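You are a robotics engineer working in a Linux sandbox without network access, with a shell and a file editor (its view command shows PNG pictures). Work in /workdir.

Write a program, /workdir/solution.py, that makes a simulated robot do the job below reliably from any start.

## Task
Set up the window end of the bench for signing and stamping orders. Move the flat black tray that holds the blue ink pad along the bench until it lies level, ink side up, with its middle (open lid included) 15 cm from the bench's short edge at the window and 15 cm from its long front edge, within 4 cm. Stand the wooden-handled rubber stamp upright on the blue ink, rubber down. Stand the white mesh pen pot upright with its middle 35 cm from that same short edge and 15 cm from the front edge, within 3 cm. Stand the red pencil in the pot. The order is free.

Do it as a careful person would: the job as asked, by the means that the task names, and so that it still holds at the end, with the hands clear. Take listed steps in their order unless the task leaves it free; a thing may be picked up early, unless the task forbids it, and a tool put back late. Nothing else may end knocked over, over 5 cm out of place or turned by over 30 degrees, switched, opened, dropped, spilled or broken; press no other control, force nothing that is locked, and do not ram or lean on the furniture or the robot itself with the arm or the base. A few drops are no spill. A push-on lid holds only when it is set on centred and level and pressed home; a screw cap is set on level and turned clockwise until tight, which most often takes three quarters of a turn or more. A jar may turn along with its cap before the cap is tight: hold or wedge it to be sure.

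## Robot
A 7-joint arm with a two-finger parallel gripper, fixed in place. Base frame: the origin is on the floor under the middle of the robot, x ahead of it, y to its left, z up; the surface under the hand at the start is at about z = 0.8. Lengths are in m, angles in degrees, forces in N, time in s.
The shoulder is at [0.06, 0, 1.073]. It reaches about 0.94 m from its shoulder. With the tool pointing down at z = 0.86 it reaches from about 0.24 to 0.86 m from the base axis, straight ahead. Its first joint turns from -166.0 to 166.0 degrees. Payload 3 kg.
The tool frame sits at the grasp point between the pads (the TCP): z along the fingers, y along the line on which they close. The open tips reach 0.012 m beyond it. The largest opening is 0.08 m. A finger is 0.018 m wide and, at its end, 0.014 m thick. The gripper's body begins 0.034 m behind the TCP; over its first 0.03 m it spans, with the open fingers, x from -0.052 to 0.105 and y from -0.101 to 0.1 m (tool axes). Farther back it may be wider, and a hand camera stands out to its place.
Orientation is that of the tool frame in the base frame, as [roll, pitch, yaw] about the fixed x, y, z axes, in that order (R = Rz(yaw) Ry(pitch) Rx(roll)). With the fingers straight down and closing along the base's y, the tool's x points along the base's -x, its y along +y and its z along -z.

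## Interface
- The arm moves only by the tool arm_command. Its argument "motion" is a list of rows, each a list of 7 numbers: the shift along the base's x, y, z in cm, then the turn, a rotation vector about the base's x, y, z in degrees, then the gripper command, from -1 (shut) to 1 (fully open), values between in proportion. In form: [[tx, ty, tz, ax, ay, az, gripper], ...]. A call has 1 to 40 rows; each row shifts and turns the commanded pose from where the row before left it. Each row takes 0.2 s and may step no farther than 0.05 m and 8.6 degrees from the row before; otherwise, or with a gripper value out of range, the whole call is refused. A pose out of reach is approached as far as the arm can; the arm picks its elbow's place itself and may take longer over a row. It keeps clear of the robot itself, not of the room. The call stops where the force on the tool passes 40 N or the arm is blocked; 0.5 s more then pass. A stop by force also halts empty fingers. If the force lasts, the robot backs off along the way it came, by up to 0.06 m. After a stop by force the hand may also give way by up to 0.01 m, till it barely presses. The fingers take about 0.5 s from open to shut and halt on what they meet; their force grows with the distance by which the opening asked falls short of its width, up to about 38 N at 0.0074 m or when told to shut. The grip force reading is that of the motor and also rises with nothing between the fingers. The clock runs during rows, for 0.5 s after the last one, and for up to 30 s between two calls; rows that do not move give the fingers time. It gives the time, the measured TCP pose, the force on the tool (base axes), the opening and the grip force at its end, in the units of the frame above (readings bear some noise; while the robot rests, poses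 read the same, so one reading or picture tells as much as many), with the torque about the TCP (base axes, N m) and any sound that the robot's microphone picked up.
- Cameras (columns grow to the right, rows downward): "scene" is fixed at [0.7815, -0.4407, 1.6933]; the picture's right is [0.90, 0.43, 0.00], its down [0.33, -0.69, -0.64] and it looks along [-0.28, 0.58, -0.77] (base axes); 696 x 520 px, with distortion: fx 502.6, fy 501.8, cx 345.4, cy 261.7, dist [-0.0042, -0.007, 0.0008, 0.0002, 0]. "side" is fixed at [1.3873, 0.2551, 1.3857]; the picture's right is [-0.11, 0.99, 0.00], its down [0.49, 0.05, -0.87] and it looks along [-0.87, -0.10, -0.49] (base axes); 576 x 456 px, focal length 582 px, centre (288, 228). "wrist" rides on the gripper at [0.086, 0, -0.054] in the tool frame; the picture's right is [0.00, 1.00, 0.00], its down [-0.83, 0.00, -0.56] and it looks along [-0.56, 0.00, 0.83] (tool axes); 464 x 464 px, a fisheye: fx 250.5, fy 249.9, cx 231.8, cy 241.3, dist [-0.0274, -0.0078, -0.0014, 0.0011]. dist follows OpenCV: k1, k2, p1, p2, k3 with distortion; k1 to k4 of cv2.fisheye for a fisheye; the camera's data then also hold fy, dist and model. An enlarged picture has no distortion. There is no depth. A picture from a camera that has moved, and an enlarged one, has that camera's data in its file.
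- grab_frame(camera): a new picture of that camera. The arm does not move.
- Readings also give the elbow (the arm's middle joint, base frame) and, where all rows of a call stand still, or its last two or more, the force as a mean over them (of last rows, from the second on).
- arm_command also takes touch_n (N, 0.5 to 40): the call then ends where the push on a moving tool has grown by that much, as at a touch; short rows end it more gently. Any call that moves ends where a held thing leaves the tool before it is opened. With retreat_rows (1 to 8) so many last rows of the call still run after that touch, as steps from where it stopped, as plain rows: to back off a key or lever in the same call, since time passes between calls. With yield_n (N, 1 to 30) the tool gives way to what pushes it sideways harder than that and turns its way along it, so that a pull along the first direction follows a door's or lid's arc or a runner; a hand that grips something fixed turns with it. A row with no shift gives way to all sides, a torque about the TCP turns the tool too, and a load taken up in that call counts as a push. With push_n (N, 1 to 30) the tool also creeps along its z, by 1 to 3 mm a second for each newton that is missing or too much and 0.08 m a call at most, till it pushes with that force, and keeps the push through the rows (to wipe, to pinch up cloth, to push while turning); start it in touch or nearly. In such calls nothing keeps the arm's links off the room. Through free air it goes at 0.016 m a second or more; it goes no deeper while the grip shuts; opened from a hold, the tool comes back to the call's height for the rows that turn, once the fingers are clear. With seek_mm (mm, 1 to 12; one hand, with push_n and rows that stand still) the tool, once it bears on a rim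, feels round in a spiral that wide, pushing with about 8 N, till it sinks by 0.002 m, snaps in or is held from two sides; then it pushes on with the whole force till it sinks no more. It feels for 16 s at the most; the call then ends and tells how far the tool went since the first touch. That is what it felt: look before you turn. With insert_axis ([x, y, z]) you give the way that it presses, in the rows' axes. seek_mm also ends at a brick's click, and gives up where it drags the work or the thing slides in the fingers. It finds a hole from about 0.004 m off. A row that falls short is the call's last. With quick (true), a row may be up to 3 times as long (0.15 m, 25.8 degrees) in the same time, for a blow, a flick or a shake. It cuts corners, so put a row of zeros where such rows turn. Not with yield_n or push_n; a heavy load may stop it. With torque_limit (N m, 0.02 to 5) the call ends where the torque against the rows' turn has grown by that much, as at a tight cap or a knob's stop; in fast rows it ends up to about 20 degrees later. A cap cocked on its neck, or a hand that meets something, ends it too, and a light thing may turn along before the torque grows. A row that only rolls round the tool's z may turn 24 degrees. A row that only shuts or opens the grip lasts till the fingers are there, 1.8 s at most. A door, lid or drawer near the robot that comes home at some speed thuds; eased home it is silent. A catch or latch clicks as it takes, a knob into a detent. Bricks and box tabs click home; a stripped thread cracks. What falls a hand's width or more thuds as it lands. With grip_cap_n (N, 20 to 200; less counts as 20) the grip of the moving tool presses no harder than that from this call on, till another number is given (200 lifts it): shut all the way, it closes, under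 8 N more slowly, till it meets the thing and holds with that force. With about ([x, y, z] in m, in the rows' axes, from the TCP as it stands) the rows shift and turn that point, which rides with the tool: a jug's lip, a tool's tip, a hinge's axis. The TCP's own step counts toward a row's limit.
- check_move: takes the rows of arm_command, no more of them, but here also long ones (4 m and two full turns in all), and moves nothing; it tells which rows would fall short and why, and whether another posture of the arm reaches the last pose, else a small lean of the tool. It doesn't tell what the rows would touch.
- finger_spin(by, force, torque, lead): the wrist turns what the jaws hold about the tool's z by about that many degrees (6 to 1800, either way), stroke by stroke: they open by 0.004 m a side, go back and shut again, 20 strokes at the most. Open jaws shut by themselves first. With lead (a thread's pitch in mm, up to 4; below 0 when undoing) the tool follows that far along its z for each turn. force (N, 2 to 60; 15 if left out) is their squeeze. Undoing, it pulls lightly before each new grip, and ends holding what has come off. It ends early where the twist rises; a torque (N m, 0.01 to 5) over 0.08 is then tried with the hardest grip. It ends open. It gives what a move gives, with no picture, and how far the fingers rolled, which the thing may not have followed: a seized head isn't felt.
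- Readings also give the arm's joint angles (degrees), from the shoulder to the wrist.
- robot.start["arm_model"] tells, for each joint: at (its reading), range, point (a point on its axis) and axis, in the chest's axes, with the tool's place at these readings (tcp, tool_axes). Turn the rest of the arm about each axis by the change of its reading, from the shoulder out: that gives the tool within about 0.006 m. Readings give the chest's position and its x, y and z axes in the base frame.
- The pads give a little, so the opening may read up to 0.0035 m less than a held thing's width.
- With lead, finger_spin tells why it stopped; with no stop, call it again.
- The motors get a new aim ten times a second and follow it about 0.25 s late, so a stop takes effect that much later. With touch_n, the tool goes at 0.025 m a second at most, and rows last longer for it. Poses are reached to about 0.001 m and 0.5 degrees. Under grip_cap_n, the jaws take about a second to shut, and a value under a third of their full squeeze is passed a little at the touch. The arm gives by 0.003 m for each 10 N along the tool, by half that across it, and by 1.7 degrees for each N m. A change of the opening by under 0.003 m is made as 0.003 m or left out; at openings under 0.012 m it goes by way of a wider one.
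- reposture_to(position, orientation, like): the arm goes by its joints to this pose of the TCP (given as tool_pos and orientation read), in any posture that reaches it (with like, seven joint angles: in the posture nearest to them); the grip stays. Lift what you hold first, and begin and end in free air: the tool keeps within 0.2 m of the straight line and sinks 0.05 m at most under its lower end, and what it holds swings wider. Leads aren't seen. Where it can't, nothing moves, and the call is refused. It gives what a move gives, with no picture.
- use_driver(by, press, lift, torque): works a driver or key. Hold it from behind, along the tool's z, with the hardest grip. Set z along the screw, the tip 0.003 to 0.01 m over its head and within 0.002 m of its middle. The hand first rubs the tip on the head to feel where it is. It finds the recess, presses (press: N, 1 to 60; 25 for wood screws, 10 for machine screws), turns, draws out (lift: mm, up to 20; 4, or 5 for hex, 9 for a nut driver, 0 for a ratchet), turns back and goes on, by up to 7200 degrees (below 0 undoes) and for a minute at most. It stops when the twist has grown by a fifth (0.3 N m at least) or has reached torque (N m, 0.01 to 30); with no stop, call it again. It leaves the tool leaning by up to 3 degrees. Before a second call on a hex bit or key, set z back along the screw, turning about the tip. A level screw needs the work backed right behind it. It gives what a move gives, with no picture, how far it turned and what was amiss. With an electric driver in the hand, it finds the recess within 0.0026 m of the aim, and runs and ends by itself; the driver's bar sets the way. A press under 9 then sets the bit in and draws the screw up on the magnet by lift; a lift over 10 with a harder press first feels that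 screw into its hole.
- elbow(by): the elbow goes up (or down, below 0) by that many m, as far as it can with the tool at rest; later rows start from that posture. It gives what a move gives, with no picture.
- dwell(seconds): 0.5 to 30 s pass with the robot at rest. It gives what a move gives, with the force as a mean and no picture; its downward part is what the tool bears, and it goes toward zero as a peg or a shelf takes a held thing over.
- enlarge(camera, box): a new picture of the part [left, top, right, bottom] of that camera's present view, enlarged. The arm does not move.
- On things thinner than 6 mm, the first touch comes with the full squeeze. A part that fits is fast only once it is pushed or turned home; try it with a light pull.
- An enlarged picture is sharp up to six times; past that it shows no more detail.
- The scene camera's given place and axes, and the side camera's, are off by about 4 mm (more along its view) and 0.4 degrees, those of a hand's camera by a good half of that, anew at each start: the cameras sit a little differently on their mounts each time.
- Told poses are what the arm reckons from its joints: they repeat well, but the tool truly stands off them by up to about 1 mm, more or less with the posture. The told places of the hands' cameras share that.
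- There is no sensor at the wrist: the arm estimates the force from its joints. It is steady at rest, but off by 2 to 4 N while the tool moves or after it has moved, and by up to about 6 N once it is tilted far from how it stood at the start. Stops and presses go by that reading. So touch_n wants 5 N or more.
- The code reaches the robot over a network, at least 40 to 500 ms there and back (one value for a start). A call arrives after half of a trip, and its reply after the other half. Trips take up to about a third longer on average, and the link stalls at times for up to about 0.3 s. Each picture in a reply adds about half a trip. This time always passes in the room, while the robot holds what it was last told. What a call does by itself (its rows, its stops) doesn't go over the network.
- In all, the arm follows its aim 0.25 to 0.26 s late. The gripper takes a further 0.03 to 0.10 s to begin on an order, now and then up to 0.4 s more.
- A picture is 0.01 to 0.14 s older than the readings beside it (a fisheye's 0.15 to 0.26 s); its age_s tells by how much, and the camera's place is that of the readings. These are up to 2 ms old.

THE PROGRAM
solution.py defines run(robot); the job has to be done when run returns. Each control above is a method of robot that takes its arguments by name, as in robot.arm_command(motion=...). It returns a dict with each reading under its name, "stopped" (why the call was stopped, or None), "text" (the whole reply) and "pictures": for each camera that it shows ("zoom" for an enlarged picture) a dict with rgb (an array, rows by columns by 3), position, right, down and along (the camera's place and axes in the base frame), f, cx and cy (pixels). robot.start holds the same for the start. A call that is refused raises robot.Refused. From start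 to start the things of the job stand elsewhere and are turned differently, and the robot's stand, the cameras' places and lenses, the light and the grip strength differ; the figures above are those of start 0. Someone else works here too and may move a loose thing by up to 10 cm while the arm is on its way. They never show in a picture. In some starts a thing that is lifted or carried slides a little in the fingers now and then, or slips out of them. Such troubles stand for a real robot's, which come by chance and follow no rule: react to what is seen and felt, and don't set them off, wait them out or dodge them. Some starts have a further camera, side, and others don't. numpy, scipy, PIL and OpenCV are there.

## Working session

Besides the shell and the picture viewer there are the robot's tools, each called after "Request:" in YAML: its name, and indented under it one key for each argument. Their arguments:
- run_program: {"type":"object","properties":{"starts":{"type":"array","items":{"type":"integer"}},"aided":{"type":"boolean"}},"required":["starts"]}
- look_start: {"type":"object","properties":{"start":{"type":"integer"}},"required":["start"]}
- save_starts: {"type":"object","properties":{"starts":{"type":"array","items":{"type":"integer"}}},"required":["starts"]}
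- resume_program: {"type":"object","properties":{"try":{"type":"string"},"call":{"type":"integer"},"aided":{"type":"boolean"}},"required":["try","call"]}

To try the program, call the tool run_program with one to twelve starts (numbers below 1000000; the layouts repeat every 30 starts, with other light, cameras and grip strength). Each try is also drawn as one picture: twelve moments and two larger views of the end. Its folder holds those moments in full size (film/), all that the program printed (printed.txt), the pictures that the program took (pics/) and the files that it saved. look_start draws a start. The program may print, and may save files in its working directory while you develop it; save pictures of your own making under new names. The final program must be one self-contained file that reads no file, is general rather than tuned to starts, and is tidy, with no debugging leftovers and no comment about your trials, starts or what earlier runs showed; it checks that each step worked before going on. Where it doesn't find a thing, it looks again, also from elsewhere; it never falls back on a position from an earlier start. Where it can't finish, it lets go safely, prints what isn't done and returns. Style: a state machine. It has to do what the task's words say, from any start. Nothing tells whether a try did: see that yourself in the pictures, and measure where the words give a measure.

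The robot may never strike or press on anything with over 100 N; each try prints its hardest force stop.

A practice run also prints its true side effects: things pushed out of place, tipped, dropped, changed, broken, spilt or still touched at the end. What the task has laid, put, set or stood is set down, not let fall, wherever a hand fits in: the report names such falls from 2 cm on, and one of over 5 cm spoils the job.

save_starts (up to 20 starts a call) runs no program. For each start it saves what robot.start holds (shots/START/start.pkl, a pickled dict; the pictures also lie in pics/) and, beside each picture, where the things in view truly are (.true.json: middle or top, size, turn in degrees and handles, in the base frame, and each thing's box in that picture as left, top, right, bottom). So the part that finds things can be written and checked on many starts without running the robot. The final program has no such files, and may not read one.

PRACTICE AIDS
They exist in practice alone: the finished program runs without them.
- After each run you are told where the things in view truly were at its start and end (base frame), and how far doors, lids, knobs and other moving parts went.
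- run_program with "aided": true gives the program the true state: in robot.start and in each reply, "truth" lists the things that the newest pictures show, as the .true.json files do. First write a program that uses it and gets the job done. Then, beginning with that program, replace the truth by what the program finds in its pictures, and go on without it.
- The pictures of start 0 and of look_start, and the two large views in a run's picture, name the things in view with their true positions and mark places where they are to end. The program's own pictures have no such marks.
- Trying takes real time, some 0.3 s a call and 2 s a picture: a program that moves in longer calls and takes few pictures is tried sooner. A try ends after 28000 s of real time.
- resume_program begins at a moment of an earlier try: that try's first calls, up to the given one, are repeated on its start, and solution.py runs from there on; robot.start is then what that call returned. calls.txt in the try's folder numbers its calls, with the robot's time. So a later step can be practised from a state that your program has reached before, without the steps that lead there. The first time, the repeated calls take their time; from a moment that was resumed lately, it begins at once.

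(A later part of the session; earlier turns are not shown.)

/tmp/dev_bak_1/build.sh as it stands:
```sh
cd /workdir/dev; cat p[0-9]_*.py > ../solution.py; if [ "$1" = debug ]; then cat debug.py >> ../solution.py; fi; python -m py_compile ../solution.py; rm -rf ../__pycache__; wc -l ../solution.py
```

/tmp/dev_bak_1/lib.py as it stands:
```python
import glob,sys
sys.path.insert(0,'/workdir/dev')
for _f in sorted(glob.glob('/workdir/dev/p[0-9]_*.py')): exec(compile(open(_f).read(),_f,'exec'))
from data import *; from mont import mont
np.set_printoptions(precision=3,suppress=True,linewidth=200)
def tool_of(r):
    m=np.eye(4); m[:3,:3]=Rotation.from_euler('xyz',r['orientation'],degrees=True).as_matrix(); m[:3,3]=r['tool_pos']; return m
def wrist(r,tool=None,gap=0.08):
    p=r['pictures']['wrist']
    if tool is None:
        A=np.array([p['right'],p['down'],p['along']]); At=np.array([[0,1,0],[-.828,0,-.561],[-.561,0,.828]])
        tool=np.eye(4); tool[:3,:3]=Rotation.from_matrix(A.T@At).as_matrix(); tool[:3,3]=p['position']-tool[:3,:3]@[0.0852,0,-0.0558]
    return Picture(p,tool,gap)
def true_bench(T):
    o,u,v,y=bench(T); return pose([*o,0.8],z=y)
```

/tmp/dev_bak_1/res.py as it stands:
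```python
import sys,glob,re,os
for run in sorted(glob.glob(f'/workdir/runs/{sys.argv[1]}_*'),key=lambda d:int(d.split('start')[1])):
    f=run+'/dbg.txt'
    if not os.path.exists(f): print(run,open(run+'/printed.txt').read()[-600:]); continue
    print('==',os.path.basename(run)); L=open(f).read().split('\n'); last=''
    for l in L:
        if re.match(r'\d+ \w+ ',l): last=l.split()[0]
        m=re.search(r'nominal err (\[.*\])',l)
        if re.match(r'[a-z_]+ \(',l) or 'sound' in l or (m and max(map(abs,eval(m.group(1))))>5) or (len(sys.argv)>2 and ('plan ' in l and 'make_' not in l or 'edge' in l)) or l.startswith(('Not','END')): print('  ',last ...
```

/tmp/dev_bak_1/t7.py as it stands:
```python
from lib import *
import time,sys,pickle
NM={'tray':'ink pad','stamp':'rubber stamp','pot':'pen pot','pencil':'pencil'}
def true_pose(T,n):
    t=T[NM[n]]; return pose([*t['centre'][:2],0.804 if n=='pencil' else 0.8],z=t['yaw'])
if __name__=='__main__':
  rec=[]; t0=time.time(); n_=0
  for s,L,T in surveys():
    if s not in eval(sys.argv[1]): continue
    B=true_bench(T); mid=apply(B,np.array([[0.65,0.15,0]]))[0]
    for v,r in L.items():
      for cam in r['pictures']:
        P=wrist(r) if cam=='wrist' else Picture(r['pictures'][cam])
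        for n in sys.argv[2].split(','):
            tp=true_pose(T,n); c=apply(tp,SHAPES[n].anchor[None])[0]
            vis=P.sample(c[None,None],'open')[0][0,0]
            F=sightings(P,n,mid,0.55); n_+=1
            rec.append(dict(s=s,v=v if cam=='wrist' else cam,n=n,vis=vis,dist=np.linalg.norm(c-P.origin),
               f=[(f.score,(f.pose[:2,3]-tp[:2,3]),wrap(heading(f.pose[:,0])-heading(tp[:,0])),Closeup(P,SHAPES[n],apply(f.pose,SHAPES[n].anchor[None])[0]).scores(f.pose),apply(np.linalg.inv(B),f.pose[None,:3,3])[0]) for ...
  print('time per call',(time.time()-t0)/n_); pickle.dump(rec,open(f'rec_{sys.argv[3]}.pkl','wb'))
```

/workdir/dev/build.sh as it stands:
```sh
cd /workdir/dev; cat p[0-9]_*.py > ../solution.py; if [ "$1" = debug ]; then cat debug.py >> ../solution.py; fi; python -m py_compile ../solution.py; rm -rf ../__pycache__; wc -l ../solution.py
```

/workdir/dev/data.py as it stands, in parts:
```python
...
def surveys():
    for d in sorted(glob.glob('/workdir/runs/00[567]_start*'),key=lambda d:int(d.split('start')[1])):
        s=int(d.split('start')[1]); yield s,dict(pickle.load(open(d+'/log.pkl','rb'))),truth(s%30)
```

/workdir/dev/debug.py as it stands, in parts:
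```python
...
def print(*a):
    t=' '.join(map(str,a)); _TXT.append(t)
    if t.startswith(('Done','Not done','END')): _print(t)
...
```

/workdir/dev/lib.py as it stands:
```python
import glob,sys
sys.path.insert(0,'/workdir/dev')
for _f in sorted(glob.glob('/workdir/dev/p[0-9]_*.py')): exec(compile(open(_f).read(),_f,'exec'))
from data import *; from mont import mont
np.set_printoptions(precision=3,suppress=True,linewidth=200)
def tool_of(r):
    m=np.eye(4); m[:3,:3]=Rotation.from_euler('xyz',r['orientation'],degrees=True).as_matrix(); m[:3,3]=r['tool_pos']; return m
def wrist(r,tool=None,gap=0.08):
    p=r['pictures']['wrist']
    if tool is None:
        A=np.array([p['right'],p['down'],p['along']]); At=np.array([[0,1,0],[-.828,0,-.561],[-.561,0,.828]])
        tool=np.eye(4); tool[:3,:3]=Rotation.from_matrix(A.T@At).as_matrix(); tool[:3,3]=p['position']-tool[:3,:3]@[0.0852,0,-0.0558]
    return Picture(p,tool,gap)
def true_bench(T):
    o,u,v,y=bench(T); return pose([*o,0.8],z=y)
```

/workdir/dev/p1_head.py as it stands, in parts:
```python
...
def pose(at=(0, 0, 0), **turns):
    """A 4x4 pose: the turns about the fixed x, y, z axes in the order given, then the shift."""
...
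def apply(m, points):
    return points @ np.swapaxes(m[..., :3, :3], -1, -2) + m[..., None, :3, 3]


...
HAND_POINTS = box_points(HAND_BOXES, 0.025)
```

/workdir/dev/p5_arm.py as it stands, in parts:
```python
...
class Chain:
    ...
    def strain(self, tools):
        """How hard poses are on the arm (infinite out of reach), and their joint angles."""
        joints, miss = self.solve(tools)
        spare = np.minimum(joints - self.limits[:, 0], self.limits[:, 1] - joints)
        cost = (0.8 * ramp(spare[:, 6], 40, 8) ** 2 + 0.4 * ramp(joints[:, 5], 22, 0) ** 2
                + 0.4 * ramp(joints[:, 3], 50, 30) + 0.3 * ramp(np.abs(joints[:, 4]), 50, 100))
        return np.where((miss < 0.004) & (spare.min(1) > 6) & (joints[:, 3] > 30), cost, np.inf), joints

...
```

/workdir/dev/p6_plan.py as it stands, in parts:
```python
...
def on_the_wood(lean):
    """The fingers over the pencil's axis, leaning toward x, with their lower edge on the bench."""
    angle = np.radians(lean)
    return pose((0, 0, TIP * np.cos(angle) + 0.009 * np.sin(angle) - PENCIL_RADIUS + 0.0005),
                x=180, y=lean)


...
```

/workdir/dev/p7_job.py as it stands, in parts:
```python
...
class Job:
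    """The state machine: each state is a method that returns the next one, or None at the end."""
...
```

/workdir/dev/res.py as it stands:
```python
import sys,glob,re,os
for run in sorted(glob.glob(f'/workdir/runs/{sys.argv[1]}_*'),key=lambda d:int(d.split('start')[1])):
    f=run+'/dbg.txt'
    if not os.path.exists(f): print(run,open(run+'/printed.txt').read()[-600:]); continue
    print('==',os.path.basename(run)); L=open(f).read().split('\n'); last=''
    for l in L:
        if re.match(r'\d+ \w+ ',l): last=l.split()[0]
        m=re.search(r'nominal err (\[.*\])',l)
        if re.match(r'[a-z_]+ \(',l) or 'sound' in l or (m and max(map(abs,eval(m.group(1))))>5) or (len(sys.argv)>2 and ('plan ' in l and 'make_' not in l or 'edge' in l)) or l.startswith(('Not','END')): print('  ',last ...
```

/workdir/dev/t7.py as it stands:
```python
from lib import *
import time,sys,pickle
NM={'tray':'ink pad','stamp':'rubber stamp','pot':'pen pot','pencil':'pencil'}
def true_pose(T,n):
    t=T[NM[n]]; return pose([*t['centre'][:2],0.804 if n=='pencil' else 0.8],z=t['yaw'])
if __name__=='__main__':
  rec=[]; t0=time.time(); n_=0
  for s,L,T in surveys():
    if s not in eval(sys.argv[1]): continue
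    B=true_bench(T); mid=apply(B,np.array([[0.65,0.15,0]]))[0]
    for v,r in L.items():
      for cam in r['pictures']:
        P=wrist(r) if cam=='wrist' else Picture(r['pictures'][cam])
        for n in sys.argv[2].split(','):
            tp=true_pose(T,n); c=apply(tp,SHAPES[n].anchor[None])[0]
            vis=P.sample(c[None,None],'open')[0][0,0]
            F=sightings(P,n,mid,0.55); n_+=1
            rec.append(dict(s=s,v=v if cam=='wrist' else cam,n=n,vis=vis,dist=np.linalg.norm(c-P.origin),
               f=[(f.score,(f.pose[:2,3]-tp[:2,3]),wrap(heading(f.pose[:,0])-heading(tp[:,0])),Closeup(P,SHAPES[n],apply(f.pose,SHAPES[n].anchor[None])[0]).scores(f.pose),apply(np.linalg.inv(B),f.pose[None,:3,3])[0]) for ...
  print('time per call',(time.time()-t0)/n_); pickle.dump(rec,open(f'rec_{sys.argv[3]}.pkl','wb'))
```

```bash
cd /workdir/dev && cat > t22.py <<'EOF'
from t7 import *
class R: pass
for s,L,T in surveys():
    if s>=20: continue
    r=R(); r.start=L['start']; j=Job(r); f=true_bench(T); inv=np.linalg.inv(f)
    print(s,[ (n,(inv@true_pose(T,n))[:2,3].round(2).tolist(),round(np.linalg.norm((true_pose(T,n)[:3,3]-j.arm.chain.shoulder)[:2]),2)) for n in NM])
ch=j.arm.chain
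for lean in (0,15,30,42,50):
    ds=np.arange(.7,1.05,.005); tools=np.array([pose((ch.shoulder[0]+d,0,.804),z=180)@on_the_wood(lean)@pose(z=f) for f in (0,180) for d in ds]); c,q=ch.strain(tools)
    c=c.reshape(2,-1); print(lean,[ds[np.isfinite(x)].max() if np.isfinite(x).any() else None for x in c], [(apply(t,HAND_POINTS)[:,2].min()-.8).round(4) for t in tools[[0,-1]]])
print(ch.limits)
EOF
python t22.py | sed 's/np.float64//g'
```

```text
0 [('tray', [0.55, 0.11], (0.47)), ('stamp', [0.39, 0.11], (0.44)), ('pot', [0.7, 0.22], (0.62)), ('pencil', [0.97, 0.13], (0.73))]
1 [('tray', [0.6, 0.13], (0.53)), ('stamp', [0.43, 0.08], (0.47)), ('pot', [0.78, 0.06], (0.55)), ('pencil', [0.97, 0.04], (0.67))]
2 [('tray', [0.52, 0.15], (0.6)), ('stamp', [0.39, 0.07], (0.51)), ('pot', [0.7, 0.07], (0.56)), ('pencil', [1.01, 0.22], (0.85))]
3 [('tray', [0.59, 0.06], (0.48)), ('stamp', [0.46, 0.13], (0.52)), ('pot', [0.92, 0.08], (0.69)), ('pencil', [1.04, 0.17], (0.84))]
4 [('tray', [0.62, 0.19], (0.61)), ('stamp', [0.36, 0.38], (0.75)), ('pot', [0.93, 0.07], (0.72)), ('pencil', [0.82, 0.11], (0.66))]
5 [('tray', [0.59, 0.13], (0.57)), ('stamp', [0.3, 0.24], (0.63)), ('pot', [0.72, 0.12], (0.62)), ('pencil', [0.84, 0.1], (0.68))]
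6 [('tray', [0.48, 0.12], (0.52)), ('stamp', [0.27, 0.18], (0.57)), ('pot', [0.69, 0.17], (0.65)), ('pencil', [0.8, 0.06], (0.62))]
7 [('tray', [0.54, 0.12], (0.57)), ('stamp', [0.39, 0.27], (0.7)), ('pot', [0.71, 0.1], (0.61)), ('pencil', [0.92, 0.13], (0.76))]
8 [('tray', [0.54, 0.07], (0.47)), ('stamp', [0.65, 0.23], (0.65)), ('pot', [0.93, 0.19], (0.74)), ('pencil', [1.04, 0.18], (0.81))]
9 [('tray', [0.55, 0.09], (0.51)), ('stamp', [0.27, 0.27], (0.66)), ('pot', [0.73, 0.09], (0.61)), ('pencil', [0.84, 0.07], (0.66))]
10 [('tray', [0.57, 0.08], (0.45)), ('stamp', [0.42, 0.27], (0.61)), ('pot', [0.83, 0.21], (0.69)), ('pencil', [0.89, 0.08], (0.63))]
11 [('tray', [0.71, 0.07], (0.58)), ('stamp', [0.53, 0.03], (0.48)), ('pot', [0.91, 0.06], (0.7)), ('pencil', [0.95, 0.18], (0.82))]
12 [('tray', [0.51, 0.18], (0.59)), ('stamp', [0.45, 0.06], (0.46)), ('pot', [0.75, 0.07], (0.6)), ('pencil', [0.9, 0.13], (0.74))]
13 [('tray', [0.58, 0.07], (0.52)), ('stamp', [0.44, 0.16], (0.59)), ('pot', [0.71, 0.22], (0.71)), ('pencil', [1.08, 0.2], (0.88))]
14 [('tray', [0.61, 0.06], (0.49)), ('stamp', [0.42, 0.26], (0.65)), ('pot', [0.87, 0.14], (0.7)), ('pencil', [0.97, 0.09], (0.73))]
15 [('tray', [0.66, 0.06], (0.55)), ('stamp', [0.44, 0.17], (0.61)), ('pot', [0.97, 0.14], (0.81)), ('pencil', [0.98, 0.07], (0.76))]
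16 [('tray', [0.62, 0.15], (0.58)), ('stamp', [0.31, 0.28], (0.67)), ('pot', [0.75, 0.13], (0.62)), ('pencil', [0.92, 0.12], (0.72))]
17 [('tray', [0.75, 0.06], (0.56)), ('stamp', [0.61, 0.05], (0.48)), ('pot', [0.74, 0.2], (0.67)), ('pencil', [0.99, 0.25], (0.85))]
18 [('tray', [0.53, 0.1], (0.49)), ('stamp', [0.38, 0.3], (0.7)), ('pot', [0.71, 0.12], (0.56)), ('pencil', [0.87, 0.1], (0.63))]
19 [('tray', [0.52, 0.17], (0.51)), ('stamp', [0.36, 0.24], (0.58)), ('pot', [0.83, 0.05], (0.57)), ('pencil', [1.05, 0.12], (0.79))]
0 [(0.805), (0.805)] [(0.0465), (0.0465)]
15 [(0.8500000000000001), (0.8500000000000001)] [(0.0364), (0.0418)]
30 [(0.8850000000000001), (0.8850000000000001)] [(0.0059), (0.0292)]
42 [(0.9000000000000001), (0.9000000000000001)] [(-0.0189), (0.0148)]
50 [(0.9050000000000001), (0.9050000000000001)] [(-0.035), (0.0048)]
[[-164.  164.]
 [ -99.   99.]
 [-164.  164.]
 [   6.  174.]
 [-164.  164.]
 [ -33.  179.]
 [-209.  119.]]
```

```bash
cd /workdir/dev && sh build.sh debug
```

```text
1606 ../solution.py
```

Request:
run_program:
  starts: [6,7,13,17,14,18]
  aided: true

```text
start 6: the program ran to its end; ended at 276 s after 209 calls; force stops 0; side effects: none; picture: runs/015_start6/film.png
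truly, at the start (base frame, m): ink pad middle [0.503, 0.274, 0.808], turned 4.0 degrees; bench left end top [0.361, 0.488, 0.8], turned -45.0 degrees; rubber stamp middle [0.395, 0.467, 0.839], turned 41.0 degrees; ink pad top [0.506, 0.238, 0.814], turned 4.0 degrees; pen pot middle [0.689, 0.161, 0.849], turned 30.0 degrees; pencil middle [0.684, 0.01, 0.804], turned 122.0 degrees
truly, at the end (base frame, m): ink pad middle [0.295, 0.529, 0.808], turned 75.0 degrees; bench left end top [0.361, 0.488, 0.8], turned -45.0 degrees; rubber stamp middle [0.329, 0.52, 0.853], turned 71.0 degrees; ink pad top [0.329, 0.519, 0.814], turned 75.0 degrees; pen pot middle [0.439, 0.385, 0.849], turned 30.0 degrees; pencil middle [0.426, 0.395, 0.876], turned 142.0 degrees; measuring jug middle [0.474, 0.757, 0.872], turned 155.0 degrees; wooden clapper middle [0.622, 0.721, 0.822], turned 48.0 degrees
truly, parts that move: water mist bottle trigger turns from 0 (shut) to 20 (open) degrees: -0 at the start, -0 to -0 on the way, -0 at the end
Done.
END t 275.9 tries {'stamp': 1, 'tray': 1, 'pot': 1, 'pencil': 3} cpu 20

start 7: the program ran to its end; ended at 336 s after 267 calls; force stops 0; side effects: none; picture: runs/015_start7/film.png
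truly, at the start (base frame, m): ink pad middle [0.544, 0.305, 0.808], turned -22.0 degrees; bench left end top [0.36, 0.559, 0.8], turned -45.0 degrees; rubber stamp middle [0.542, 0.513, 0.839], turned -3.0 degrees; ink pad top [0.531, 0.272, 0.814], turned -22.0 degrees; pen pot middle [0.648, 0.17, 0.849], turned -51.0 degrees; pencil middle [0.82, 0.048, 0.804], turned 67.0 degrees
truly, at the end (base frame, m): ink pad middle [0.292, 0.597, 0.808], turned -75.0 degrees; bench left end top [0.36, 0.559, 0.8], turned -45.0 degrees; rubber stamp middle [0.255, 0.59, 0.853], turned 105.0 degrees; ink pad top [0.257, 0.588, 0.814], turned -75.0 degrees; pen pot middle [0.434, 0.455, 0.849], turned -45.0 degrees; pencil middle [0.422, 0.465, 0.875], turned 136.0 degrees; measuring jug middle [0.473, 0.828, 0.872], turned 155.0 degrees; wooden clapper middle [0.622, 0.792, 0.822], turned 48.0 degrees
truly, parts that move: water mist bottle trigger turns from 0 (shut) to 20 (open) degrees: -0 at the start, -0 to -0 on the way, -0 at the end
Done.
END t 335.8 tries {'tray': 1, 'stamp': 5, 'pot': 1, 'pencil': 4} cpu 22

start 13: the program ran to its end; ended at 456 s after 313 calls; force stops 0; side effects: none; picture: runs/015_start13/film.png
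truly, at the start (base frame, m): ink pad middle [0.501, 0.275, 0.808], turned 154.0 degrees; bench left end top [0.325, 0.594, 0.8], turned -45.0 degrees; rubber stamp middle [0.46, 0.438, 0.839], turned 174.0 degrees; ink pad top [0.517, 0.308, 0.814], turned 154.0 degrees; pen pot middle [0.702, 0.292, 0.849], turned 132.0 degrees; pencil middle [0.943, 0.013, 0.804], turned 76.0 degrees
truly, at the end (base frame, m): ink pad middle [0.249, 0.633, 0.808], turned 150.0 degrees; bench left end top [0.325, 0.594, 0.8], turned -45.0 degrees; rubber stamp middle [0.257, 0.678, 0.853], turned 153.0 degrees; ink pad top [0.267, 0.664, 0.814], turned 150.0 degrees; pen pot middle [0.388, 0.5, 0.849], turned 135.0 degrees; pencil middle [0.58, 0.395, 0.804], turned 93.0 degrees; measuring jug middle [0.438, 0.863, 0.872], turned 155.0 degrees; wooden clapper middle [0.587, 0.827, 0.822], turned 48.0 degrees
truly, parts that move: water mist bottle trigger turns from 0 (shut) to 20 (open) degrees: -0 at the start, -0 to -0 on the way, -0 at the end
Not done: the pencil is not standing in the pot.
END t 455.6 tries {'stamp': 3, 'tray': 1, 'pot': 1, 'pencil': 9} cpu 41

start 17: the program ran to its end; ended at 291 s after 222 calls; force stops 0; side effects: none; picture: runs/015_start17/film.png
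truly, at the start (base frame, m): ink pad middle [0.616, 0.076, 0.808], turned -53.0 degrees; bench left end top [0.325, 0.523, 0.8], turned -45.0 degrees; rubber stamp middle [0.51, 0.175, 0.839], turned 89.0 degrees; ink pad top [0.587, 0.054, 0.814], turned -53.0 degrees; pen pot middle [0.707, 0.184, 0.849], turned -45.0 degrees; pencil middle [0.914, 0.042, 0.804], turned -50.0 degrees
truly, at the end (base frame, m): ink pad middle [0.262, 0.561, 0.808], turned -60.0 degrees; bench left end top [0.325, 0.523, 0.8], turned -45.0 degrees; rubber stamp middle [0.231, 0.541, 0.853], turned 119.0 degrees; ink pad top [0.231, 0.543, 0.814], turned -60.0 degrees; pen pot middle [0.403, 0.417, 0.849], turned -45.0 degrees; pencil middle [0.391, 0.426, 0.875], turned -43.0 degrees; measuring jug middle [0.438, 0.792, 0.872], turned 155.0 degrees; wooden clapper middle [0.587, 0.757, 0.822], turned 48.0 degrees
truly, parts that move: water mist bottle trigger turns from 0 (shut) to 20 (open) degrees: -0 at the start, -0 to -0 on the way, -0 at the end
Done.
END t 290.7 tries {'stamp': 2, 'tray': 1, 'pot': 1, 'pencil': 2} cpu 24

start 14: the program ran to its end; ended at 487 s after 304 calls; force stops 2, the hardest at 40 N; side effects: none; picture: runs/015_start14/film.png
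truly, at the start (base frame, m): ink pad middle [0.518, 0.18, 0.808], turned 21.0 degrees; bench left end top [0.325, 0.523, 0.8], turned -45.0 degrees; rubber stamp middle [0.525, 0.457, 0.839], turned 146.0 degrees; ink pad top [0.532, 0.147, 0.814], turned 21.0 degrees; pen pot middle [0.758, 0.047, 0.849], turned -22.0 degrees; pencil middle [0.792, -0.055, 0.804], turned -152.0 degrees; measuring jug middle [0.438, 0.792, 0.872], turned 155.0 degrees
truly, at the end (base frame, m): ink pad middle [0.263, 0.562, 0.808], turned 60.0 degrees; bench left end top [0.325, 0.523, 0.8], turned -45.0 degrees; rubber stamp middle [0.294, 0.545, 0.853], turned -120.0 degrees; ink pad top [0.294, 0.544, 0.814], turned 60.0 degrees; pen pot middle [0.401, 0.419, 0.849], turned -20.0 degrees; pencil middle [0.792, -0.055, 0.804], turned -152.0 degrees; measuring jug middle [0.438, 0.792, 0.872], turned 155.0 degrees; wooden clapper middle [0.587, 0.757, 0.822], turned 48.0 degrees
truly, parts that move: water mist bottle trigger turns from 0 (shut) to 20 (open) degrees: -0 at the start, -0 to -0 on the way, -0 at the end
Not done: the pencil is not standing in the pot.
END t 486.9 tries {'tray': 1, 'stamp': 1, 'pot': 1, 'pencil': 9} cpu 36

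start 18: the program ran to its end; ended at 304 s after 221 calls; force stops 0; side effects: none; picture: runs/015_start18/film.png
truly, at the start (base frame, m): ink pad middle [0.45, 0.296, 0.808], turned -3.0 degrees; bench left end top [0.29, 0.559, 0.8], turned -45.0 degrees; rubber stamp middle [0.494, 0.544, 0.839], turned 139.0 degrees; ink pad top [0.449, 0.26, 0.814], turned -3.0 degrees; pen pot middle [0.588, 0.184, 0.849], turned 78.0 degrees; pencil middle [0.689, 0.057, 0.804], turned 98.0 degrees
truly, at the end (base frame, m): ink pad middle [0.223, 0.598, 0.808], turned 75.0 degrees; bench left end top [0.29, 0.559, 0.8], turned -45.0 degrees; rubber stamp middle [0.257, 0.589, 0.853], turned 76.0 degrees; ink pad top [0.257, 0.589, 0.814], turned 75.0 degrees; pen pot middle [0.368, 0.454, 0.849], turned 91.0 degrees; pencil middle [0.354, 0.464, 0.876], turned 160.0 degrees; measuring jug middle [0.403, 0.827, 0.872], turned 155.0 degrees; wooden clapper middle [0.552, 0.792, 0.822], turned 48.0 degrees
truly, parts that move: water mist bottle trigger turns from 0 (shut) to 20 (open) degrees: -0 at the start, -0 to -0 on the way, -0 at the end
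Done.
END t 303.7 tries {'tray': 2, 'stamp': 2, 'pot': 1, 'pencil': 2} cpu 21
```

```bash
cd /workdir/dev && python res.py 015 v
```

```text
== 015_start6
   0 edge 0.176 n5
   0 edge 0.119 n3
   0 edge 0.000 n3
   0 edge 0.116 n3
   0 edge 0.154 n3
   32 plan stamp cost 0.28 room 17 to [0.51, 0.09, 0.01] tilt 0/0 n 12 cpu 2.9
   64 plan tray cost 0.18 room 25 to [0.15, 0.15, 0.0] tilt 0/0 n 12 cpu 0.1
   111 plan pot cost 0.02 room 52 to [0.35, 0.15, 0.0] tilt 0/0 n 15 cpu 0.2
   144 plan pencil cost 0.92 room 21 to [0.34, 0.15, 0.08] tilt 22/44 n 27 cpu 1.9
   152 held gap 0.0061 nominal err [-3, 3, 7]
   152 carry (pencil): stopped in row 10: the held thing left the tool; the commanded pose is now the measured one
   170 plan pencil cost 0.68 room 21 to [0.34, 0.15, 0.08] tilt 22/44 n 24 cpu 0.3
   178 held gap 0.0057 nominal err [-1, 1, 7]
   178 held gap 0.0057 nominal err [-1, 0, 7]
   209 END t 275.9 tries {'stamp': 1, 'tray': 1, 'pot': 1, 'pencil': 3} cpu 20
== 015_start7
   0 edge 0.167 n5
   0 edge 0.192 n3
   0 edge 0.000 n3
   0 edge 0.188 n3
   0 edge 0.142 n3
   32 plan tray cost 0.10 room 29 to [0.15, 0.15, 0.0] tilt 0/0 n 16 cpu 0.2
   63 plan stamp cost 0.52 room 17 to [0.13, 0.12, 0.01] tilt 15/15 n 17 cpu 0.3
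   71 carry (stamp): stopped in row 5: the held thing left the tool; the commanded pose is now the measured one
   92 plan stamp cost 0.42 room 17 to [0.13, 0.12, 0.01] tilt 15/15 n 16 cpu 0.3
   100 grasp (stamp): stopped in row 3: the held thing left the tool; the commanded pose is now the measured one
   117 plan stamp cost 0.42 room 17 to [0.13, 0.12, 0.01] tilt 15/15 n 15 cpu 0.3
   154 plan pot cost 0.13 room 57 to [0.35, 0.15, 0.0] tilt 0/0 n 16 cpu 0.7
   161 held gap 0.0022 nominal err [-2, 2, 23]
   161 held gap 0.0022 nominal err [-2, 2, 24]
   183 plan pencil cost 1.30 room 21 to [0.34, 0.14, 0.08] tilt 22/44 n 56 cpu 2.2
   191 held gap 0.0067 nominal err [-1, -4, 6]
   191 held gap 0.0067 nominal err [2, -4, 6]
   191 held gap 0.0067 nominal err [5, 0, 7]
   191 held gap 0.0067 nominal err [3, 4, 6]
   191 held gap 0.0067 nominal err [-1, 5, 6]
   191 carry (pencil): stopped in row 9: the held thing left the tool; the commanded pose is now the measured one
   221 plan pencil cost 1.05 room 18 to [0.34, 0.15, 0.08] tilt 22/44 n 40 cpu 1.1
   229 held gap 0.0062 nominal err [4, -1, 6]
   229 held gap 0.0062 nominal err [3, 2, 6]
   229 held gap 0.0062 nominal err [0, 4, 6]
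   229 held gap 0.0062 nominal err [-3, 3, 7]
   229 held gap 0.0062 nominal err [2, -2, 7]
   229 held gap 0.0062 nominal err [3, -3, 7]
   251 place (pencil): it met something on the way down
   267 END t 335.8 tries {'tray': 1, 'stamp': 5, 'pot': 1, 'pencil': 4} cpu 22
== 015_start13
   0 edge 0.208 n5
   0 edge 0.182 n3
   0 edge 0.001 n3
   0 edge 0.171 n3
   0 edge 0.114 n3
   32 plan stamp cost 0.35 room 17 to [0.57, 0.11, 0.01] tilt 0/0 n 7 cpu 3.6
   40 grasp (stamp): stopped in row 3: the held thing left the tool; the commanded pose is now the measured one
   54 plan stamp cost 0.36 room 17 to [0.57, 0.11, 0.01] tilt 0/0 n 7 cpu 4.5
   63 held gap 0.0285 nominal err [0, 0, 19]
   83 plan tray cost 0.18 room 30 to [0.15, 0.15, 0.0] tilt 0/0 n 19 cpu 0.1
   114 plan pot cost 0.02 room 42 to [0.35, 0.15, 0.0] tilt 0/0 n 16 cpu 0.2
   150 plan pencil cost 0.71 room 20 to [1.04, 0.17, 0.0] tilt 42/42 n RAKE cpu 2.3
   170 plan pencil cost 0.67 room 9 to [1.03, 0.17, 0.0] tilt 42/42 n RAKE cpu 4.6
   190 plan pencil cost 1.42 room 21 to [0.36, 0.15, 0.08] tilt 22/44 n 33 cpu 2.8
   198 held gap 0.0055 nominal err [1, 3, 10]
   198 held gap 0.0055 nominal err [-1, 2, 9]
   198 held gap 0.0055 nominal err [-1, 2, 10]
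   198 held gap 0.0055 nominal err [-7, 5, 4]
   198 held gap 0.0055 nominal err [-8, 6, 2]
   217 place (pencil): it met something on the way down
   232 plan pencil cost 1.18 room 21 to [0.33, 0.15, 0.08] tilt 22/44 n 50 cpu 0.9
   232 approach (pencil): it has moved
   246 plan pencil cost 1.14 room 18 to [0.35, 0.17, 0.08] tilt 32/34 n 33 cpu 1.1
   254 grasp (pencil): the fingers met something on the way down
   262 plan pencil cost 1.16 room 17 to [0.35, 0.17, 0.08] tilt 32/34 n 33 cpu 1.1
   270 grasp (pencil): the fingers met something on the way down
   278 plan pencil cost 1.15 room 18 to [0.35, 0.17, 0.08] tilt 32/34 n 33 cpu 1.1
   286 grasp (pencil): the fingers met something on the way down
   294 plan pencil cost 1.15 room 18 to [0.35, 0.17, 0.08] tilt 32/34 n 33 cpu 1.1
   302 grasp (pencil): the fingers met something on the way down
   313 Not done: the pencil is not standing in the pot.
   313 END t 455.6 tries {'stamp': 3, 'tray': 1, 'pot': 1, 'pencil': 9} cpu 41
== 015_start14
   0 edge 0.201 n5
   0 edge 0.160 n3
   0 edge 0.000 n3
   0 edge 0.153 n3
   0 edge 0.143 n3
   34 plan tray cost 0.11 room 30 to [0.15, 0.15, 0.0] tilt 0/0 n 18 cpu 0.3
   65 plan stamp cost 0.63 room 12 to [0.19, 0.16, 0.01] tilt 15/15 n 15 cpu 0.3
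   102 plan pot cost 0.10 room 62 to [0.35, 0.15, 0.0] tilt 0/0 n 22 cpu 0.4
   138 plan pencil cost 1.57 room 22 to [0.34, 0.15, 0.09] tilt 32/44 n 60 cpu 2.5
   147 grasp (pencil): the fingers met something on the way down
   156 plan pencil cost 1.57 room 22 to [0.34, 0.15, 0.09] tilt 32/44 n 60 cpu 2.5
   165 grasp (pencil): the fingers met something on the way down
   174 plan pencil cost 1.57 room 22 to [0.34, 0.15, 0.09] tilt 32/44 n 60 cpu 2.5
   183 grasp (pencil): the fingers met something on the way down
   192 plan pencil cost 1.57 room 22 to [0.34, 0.15, 0.09] tilt 32/44 n 60 cpu 2.5
   201 grasp (pencil): the fingers met something on the way down
   210 plan pencil cost 1.57 room 22 to [0.34, 0.15, 0.09] tilt 32/44 n 60 cpu 2.6
   219 grasp (pencil): the fingers met something on the way down
   228 plan pencil cost 1.57 room 22 to [0.34, 0.15, 0.09] tilt 32/44 n 60 cpu 2.4
   237 grasp (pencil): the fingers met something on the way down
   246 plan pencil cost 1.57 room 22 to [0.34, 0.15, 0.09] tilt 32/44 n 60 cpu 2.6
   255 grasp (pencil): the fingers met something on the way down
   264 plan pencil cost 1.57 room 22 to [0.34, 0.15, 0.09] tilt 32/44 n 60 cpu 2.5
   273 grasp (pencil): the fingers met something on the way down
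   282 plan pencil cost 1.57 room 22 to [0.34, 0.15, 0.09] tilt 32/44 n 60 cpu 2.5
   291 grasp (pencil): the fingers met something on the way down
   304 Not done: the pencil is not standing in the pot.
   304 END t 486.9 tries {'tray': 1, 'stamp': 1, 'pot': 1, 'pencil': 9} cpu 36
== 015_start17
   0 edge 0.071 n5
   0 edge 0.197 n5
   0 edge 0.192 n3
   0 edge 0.000 n3
   0 edge 0.189 n3
   0 edge 0.221 n3
   33 plan stamp cost 0.41 room 30 to [0.32, 0.28, 0.0] tilt 0/0 n 16 cpu 3.9
   65 plan tray cost 0.07 room 26 to [0.15, 0.15, 0.0] tilt 0/0 n 25 cpu 0.2
   99 plan stamp cost 0.38 room 17 to [0.14, 0.12, 0.01] tilt 0/0 n 11 cpu 0.3
   128 plan pot cost 0.01 room 61 to [0.35, 0.15, 0.0] tilt 0/0 n 17 cpu 0.2
   160 plan pencil cost 0.51 room 11 to [0.97, 0.2, 0.0] tilt 30/30 n RAKE cpu 5.3
   180 plan pencil cost 0.72 room 21 to [0.34, 0.15, 0.08] tilt 22/44 n 34 cpu 0.2
   188 held gap 0.0058 nominal err [-1, 1, 6]
   188 held gap 0.0058 nominal err [-1, 0, 6]
   188 held gap 0.0058 nominal err [-1, 1, 6]
   188 held gap 0.0058 nominal err [2, -2, 6]
   222 END t 290.7 tries {'stamp': 2, 'tray': 1, 'pot': 1, 'pencil': 2} cpu 24
== 015_start18
   0 edge 0.200 n5
   0 edge 0.060 n3
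   0 edge 0.001 n3
   0 edge 0.057 n3
   0 edge 0.161 n3
   33 plan tray cost 0.06 room 32 to [0.15, 0.15, 0.0] tilt 0/0 n 16 cpu 0.2
   33 approach (tray): it has moved
   47 plan tray cost 0.25 room 16 to [0.15, 0.15, 0.0] tilt 0/0 n 16 cpu 0.2
   79 plan stamp cost 0.99 room 12 to [0.32, 0.28, 0.0] tilt 36/36 n 4 cpu 2.4
   108 plan stamp cost 0.26 room 17 to [0.18, 0.17, 0.01] tilt 0/0 n 11 cpu 0.3
   138 plan pot cost 0.09 room 57 to [0.35, 0.15, 0.0] tilt 0/0 n 16 cpu 0.5
   146 held gap 0.0022 nominal err [-1, 1, 24]
   168 plan pencil cost 0.82 room 21 to [0.34, 0.15, 0.08] tilt 22/44 n 29 cpu 0.7
   168 approach (pencil): it has moved
   179 plan pencil cost 0.85 room 21 to [0.34, 0.15, 0.08] tilt 22/44 n 30 cpu 0.7
   187 held gap 0.0062 nominal err [-1, 2, 7]
   187 held gap 0.0062 nominal err [-1, 0, 8]
   187 held gap 0.0062 nominal err [0, 0, 7]
   187 held gap 0.0062 nominal err [5, -3, 6]
   221 END t 303.7 tries {'tray': 2, 'stamp': 2, 'pot': 1, 'pencil': 2} cpu 21
```

```bash
cd /workdir/runs && sed -n '/^138 make_plan/,/^174 make/p' 015_start14/dbg.txt; grep -n "" 015_start14/calls.txt | sed -n 146,153p | cut -c1-400; echo; sed -n '/^150 make_plan/,/^278 make/p' 015_start13/dbg.txt | cut -c1-150
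```

```text
138 make_plan pencil t=171 j=[7, 37, -16, 74, 10, 70, -5]
   plan pencil cost 1.57 room 22 to [0.34, 0.15, 0.09] tilt 32/44 n 60 cpu 2.5
138 approach pencil t=171 j=[7, 37, -16, 74, 10, 70, -5]
     140 reposture_to None [-39.2, 22.3, 33.3, 101.7, -14.1, 60.1, -208.4]
147 grasp pencil t=188 j=[-60, 50, 48, 114, -46, 11, -194]
   feel left 16.2 z 0.8148 f [0.7, 0.3, 0.4]
grasp (pencil): the fingers met something on the way down
149 recover pencil t=192 j=[-55, 56, 44, 109, -50, 10, -191]
151 inspect pencil t=194 j=[-75, 47, 61, 122, -48, 17, -194]
     153 reposture_to None [-40.0, 21.5, 34.0, 102.9, -14.0, 59.8, -208.4]
156 make_plan pencil t=206 j=[-5, 36, 2, 73, -1, 70, 0]
   plan pencil cost 1.57 room 22 to [0.34, 0.15, 0.09] tilt 32/44 n 60 cpu 2.5
156 approach pencil t=206 j=[-5, 36, 2, 73, -1, 70, 0]
     158 reposture_to None [-38.6, 22.6, 32.8, 101.2, -13.6, 60.4, -208.9]
165 grasp pencil t=222 j=[-60, 51, 48, 114, -46, 11, -194]
   feel left 15.4 z 0.8147 f [0.7, 2.3, 2.2]
grasp (pencil): the fingers met something on the way down
167 recover pencil t=226 j=[-54, 56, 44, 108, -49, 10, -192]
169 inspect pencil t=228 j=[-74, 47, 60, 121, -48, 17, -194]
     171 reposture_to None [-40.4, 21.7, 34.2, 102.6, -13.6, 59.7, -208.7]
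174 make_plan pencil t=239 j=[-5, 36, 2, 74, -1, 70, 1]
146:146 187.9 s dwell
147:147 187.9 s grab_frame
148:148 188.8 s arm_command
149:149 191.8 s arm_command
150:150 193.5 s arm_command
151:151 194.5 s arm_command
152:152 196.1 s arm_command
153:153 197.7 s reposture_to

150 make_plan pencil t=187 j=[1, 36, 0, 73, 0, 71, 0]
   plan pencil cost 0.71 room 20 to [1.04, 0.17, 0.0] tilt 42/42 n RAKE cpu 2.3
150 approach pencil t=187 j=[1, 36, 0, 73, 0, 71, 0]
158 rake pencil t=202 j=[-2, 61, 0, 69, -45, 12, -127]
   feel left 11.7 z 0.8216 f [-0.5, -1.0, 0.0]
   feel left 0.2 z 0.8231 f [-0.8, -0.6, 0.8]
163 review pencil t=213 j=[8, 40, -13, 98, -54, 2, -111]
   pencil at [1.078, 0.2, 0.004] tilt 0 err [1, 3, 0]
166 inspect pencil t=215 j=[7, 40, -12, 98, -54, 2, -112]
170 make_plan pencil t=224 j=[2, 36, -1, 74, 1, 70, -1]
   plan pencil cost 0.67 room 9 to [1.03, 0.17, 0.0] tilt 42/42 n RAKE cpu 4.6
170 approach pencil t=224 j=[2, 36, -1, 74, 1, 70, -1]
178 rake pencil t=241 j=[-1, 62, 1, 68, -45, 13, -126]
   feel left 5.8 z 0.8153 f [-0.2, -2.8, 1.3]
   feel left 1.4 z 0.8168 f [-1.5, -1.1, 0.2]
183 review pencil t=252 j=[11, 42, -13, 96, -56, 5, -107]
   pencil at [1.028, 0.173, 0.004] tilt 0 err [-1, 5, 0]
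186 inspect pencil t=254 j=[11, 42, -13, 96, -56, 5, -107]
190 make_plan pencil t=263 j=[4, 36, -2, 74, 2, 70, -1]
   plan pencil cost 1.42 room 21 to [0.36, 0.15, 0.08] tilt 22/44 n 33 cpu 2.8
190 approach pencil t=263 j=[4, 36, -2, 74, 2, 70, -1]
198 grasp pencil t=276 j=[-16, 65, 17, 53, 7, 62, -87]
   feel left 12.4 z 0.8148 f [-0.5, -0.1, 1.1]
   held gap 0.0055 nominal err [1, 3, 10]
   held gap 0.0055 nominal err [-1, 2, 9]
   held gap 0.0055 nominal err [-1, 2, 10]
   held gap 0.0055 nominal err [-7, 5, 4]
   held gap 0.0055 nominal err [-8, 6, 2]
217 place pencil t=300 j=[33, 16, 31, 107, -52, 79, -57]
   feel left 44.7 z 1.0321 f [-0.4, -1.4, -0.5]
place (pencil): it met something on the way down
219 recover pencil t=304 j=[33, 16, 31, 107, -52, 79, -57]
   feel left 78.2 z 0.8152 f [-1.2, 0.7, 0.9]
224 review pencil t=315 j=[-39, 22, 62, 134, 4, 30, -78]
   pencil at [0.566, 0.138, 0.004] tilt 0 err [0, -5, 0]
227 inspect pencil t=317 j=[-39, 22, 62, 134, 4, 30, -78]
     229 reposture_to None [22.7, 2.8, 4.4, 124.3, -0.2, 53.2, -67.5]
   pencil at [0.559, 0.144, 0.004] tilt 0 err [-1, 5, 0]
232 make_plan pencil t=325 j=[29, 9, 6, 115, -2, 56, 1]
   plan pencil cost 1.18 room 21 to [0.33, 0.15, 0.08] tilt 22/44 n 50 cpu 0.9
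232 approach pencil t=325 j=[29, 9, 6, 115, -2, 56, 1]
   pencil at [0.547, 0.219, 0.004] tilt 0 err [0, 11, 0]
approach (pencil): it has moved
240 recover pencil t=337 j=[28, 20, -1, 130, 45, 30, 74]
242 inspect pencil t=340 j=[27, 7, -5, 132, 35, 40, 81]
246 make_plan pencil t=346 j=[30, 22, 9, 96, -4, 62, 2]
   plan pencil cost 1.14 room 18 to [0.35, 0.17, 0.08] tilt 32/34 n 33 cpu 1.1
246 approach pencil t=346 j=[30, 22, 9, 96, -4, 62, 2]
254 grasp pencil t=359 j=[24, 28, 4, 118, 56, 33, 67]
   feel left 16.4 z 0.8155 f [-1.2, 0.6, 0.2]
grasp (pencil): the fingers met something on the way down
256 recover pencil t=363 j=[25, 33, 6, 115, 58, 30, 66]
258 inspect pencil t=366 j=[22, 19, 2, 122, 51, 39, 70]
262 make_plan pencil t=373 j=[30, 22, 9, 96, -4, 62, 3]
   plan pencil cost 1.16 room 17 to [0.35, 0.17, 0.08] tilt 32/34 n 33 cpu 1.1
262 approach pencil t=373 j=[30, 22, 9, 96, -4, 62, 3]
270 grasp pencil t=385 j=[23, 28, 6, 118, 55, 32, 68]
   feel left 16.7 z 0.8155 f [-1.7, 0.5, 0.9]
grasp (pencil): the fingers met something on the way down
272 recover pencil t=389 j=[24, 33, 7, 115, 58, 30, 66]
274 inspect pencil t=392 j=[21, 19, 3, 122, 50, 39, 70]
278 make_plan pencil t=399 j=[29, 21, 10, 97, -4, 62, 2]
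```

```bash
cd /workdir/runs && sed -n '/^154 make_plan/,/^183 make/p' 015_start7/dbg.txt | cut -c1-150;  sed -n '/^251 place/,$p' 015_start7/dbg.txt | cut -c1-150; echo; sed -n '/^54 make_plan/,/^83 make/p' 015_start13/dbg.txt | cut -c1-150; echo; sed -n '/^138 make_plan/,/^168 make/p' 015_start18/dbg.txt | cut -c1-150; grep -h -A4 "place pencil" 015*/dbg.txt | cut -c1-150
```

```text
154 make_plan pot t=184 j=[15, 14, 0, 108, 0, 58, 0]
   plan pot cost 0.13 room 57 to [0.35, 0.15, 0.0] tilt 0/0 n 16 cpu 0.7
154 approach pot t=184 j=[15, 14, 0, 108, 0, 58, 0]
161 grasp pot t=192 j=[12, 22, 1, 110, 0, 48, -17]
   feel left 0.8 z 0.8836 f [1.0, 0.8, 0.0]
   held gap 0.0041 nominal err [-1, 2, 0]
   held gap 0.0022 nominal err [-2, 2, 23]
   held gap 0.0022 nominal err [-2, 2, 24]
174 place pot t=207 j=[36, 18, 11, 122, -5, 41, 20]
   feel left 14.9 z 0.9069 f [1.6, -0.1, -1.6]
177 review pot t=212 j=[35, 8, 12, 117, -2, 55, 18]
   pot at [0.352, 0.149, 0.0] tilt 0 err [0, -1, 0]
180 inspect pencil t=214 j=[35, 8, 12, 117, -2, 55, 18]
183 make_plan pencil t=219 j=[7, 36, -6, 73, 3, 71, -2]
251 place pencil t=311 j=[-7, 20, 60, 114, 32, 60, -106]
   feel left 10.6 z 1.0008 f [1.1, -0.6, -0.2]
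place (pencil): it met something on the way down
253 recover pencil t=317 j=[-7, 20, 60, 114, 32, 60, -106]
254 review pencil t=318 j=[-7, 20, 60, 114, 32, 60, -106]
     258 reposture_to None [44.3, 11.3, 2.8, 111.9, 47.8, 68.5, -115.9]
   pencil at [0.336, 0.148, 0.076] tilt 55 err [0, 0, 1]
261 check pencil t=329 j=[55, 10, 2, 112, -1, 58, 5]
267 finish None t=336 j=[58, 9, -3, 108, 0, 63, 90]
Done.
END t 335.8 tries {'tray': 1, 'stamp': 5, 'pot': 1, 'pencil': 4} cpu 22

54 make_plan tray t=67 j=[14, -1, 17, 128, 1, 53, -1]
   plan stamp cost 0.36 room 17 to [0.57, 0.11, 0.01] tilt 0/0 n 7 cpu 4.5
54 approach stamp t=67 j=[14, -1, 17, 128, 1, 53, -1]
     56 reposture_to None [45.7, 10.8, 2.1, 113.9, -1.2, 55.1, -35.7]
63 grasp stamp t=81 j=[45, 20, 3, 118, -2, 42, -35]
   feel left 0.7 z 0.8567 f [-0.9, -0.2, 0.1]
   held gap 0.0304 nominal err [0, 3, 1]
   held gap 0.0285 nominal err [0, 0, 19]
73 place stamp t=93 j=[39, 16, -5, 127, 2, 37, -30]
   feel left 10.9 z 0.8889 f [-1.0, 0.5, 1.2]
76 review stamp t=97 j=[39, 5, -5, 123, 0, 51, -29]
   stamp at [0.571, 0.108, 0.014] tilt 0 err [0, 2, 0]
79 inspect tray t=100 j=[39, 5, -5, 123, 0, 51, -29]
83 make_plan tray t=104 j=[37, -1, -6, 128, 0, 53, 0]

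138 make_plan pot t=180 j=[19, 5, 0, 120, 0, 55, 0]
   plan pot cost 0.09 room 57 to [0.35, 0.15, 0.0] tilt 0/0 n 16 cpu 0.5
138 approach pot t=180 j=[19, 5, 0, 120, 0, 55, 0]
   pencil at [0.846, 0.118, 0.004] tilt 0 err [-2, 22, 0]
146 grasp pot t=190 j=[15, 7, 2, 131, -1, 41, -117]
   feel left 0.4 z 0.8843 f [0.8, -0.4, 3.1]
   held gap 0.0048 nominal err [2, 1, 0]
   held gap 0.0048 nominal err [1, 0, 1]
   held gap 0.0022 nominal err [-1, 1, 24]
159 place pot t=207 j=[37, 8, 20, 135, -5, 37, -74]
   feel left 17.8 z 0.9098 f [1.1, -1.9, 2.8]
162 review pot t=211 j=[36, -3, 21, 130, 1, 53, -79]
   pot at [0.351, 0.153, 0.0] tilt 0 err [2, 2, 0]
165 inspect pencil t=214 j=[36, -3, 21, 130, 1, 53, -79]
168 make_plan pencil t=220 j=[11, 17, -4, 103, 2, 60, -1]
217 place pencil t=300 j=[33, 16, 31, 107, -52, 79, -57]
   feel left 44.7 z 1.0321 f [-0.4, -1.4, -0.5]
place (pencil): it met something on the way down
219 recover pencil t=304 j=[33, 16, 31, 107, -52, 79, -57]
   feel left 78.2 z 0.8152 f [-1.2, 0.7, 0.9]
--
207 place pencil t=261 j=[-1, 5, 49, 123, 46, 65, -117]
   feel left 1.1 z 0.9909 f [-1.5, -0.7, -0.7]
   feel left 0.4 z 0.9441 f [-2.7, 0.4, -0.4]
   feel left 3.9 z 0.9392 f [-3.4, 1.0, 0.2]
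212 review pencil t=275 j=[-6, 12, 42, 118, 37, 70, -123]
--
206 place pencil t=273 j=[15, 8, 38, 117, 38, 75, -122]
   feel left 1.1 z 0.9916 f [2.3, 2.2, 2.4]
   feel left 2.0 z 0.9435 f [2.9, 2.8, 1.0]
   feel left 5.8 z 0.9409 f [3.9, 0.9, 0.9]
211 review pencil t=288 j=[11, 21, 32, 105, 28, 80, -127]
--
194 place pencil t=246 j=[-2, 6, 45, 121, 44, 68, -118]
   feel left 0.9 z 0.9911 f [0.4, -1.2, 0.8]
   feel left 0.8 z 0.9440 f [0.0, 0.1, 2.3]
   feel left 4.6 z 0.9399 f [-0.2, -0.2, -0.1]
199 review pencil t=261 j=[-7, 15, 38, 115, 34, 73, -124]
--
251 place pencil t=311 j=[-7, 20, 60, 114, 32, 60, -106]
   feel left 10.6 z 1.0008 f [1.1, -0.6, -0.2]
place (pencil): it met something on the way down
253 recover pencil t=317 j=[-7, 20, 60, 114, 32, 60, -106]
254 review pencil t=318 j=[-7, 20, 60, 114, 32, 60, -106]
```

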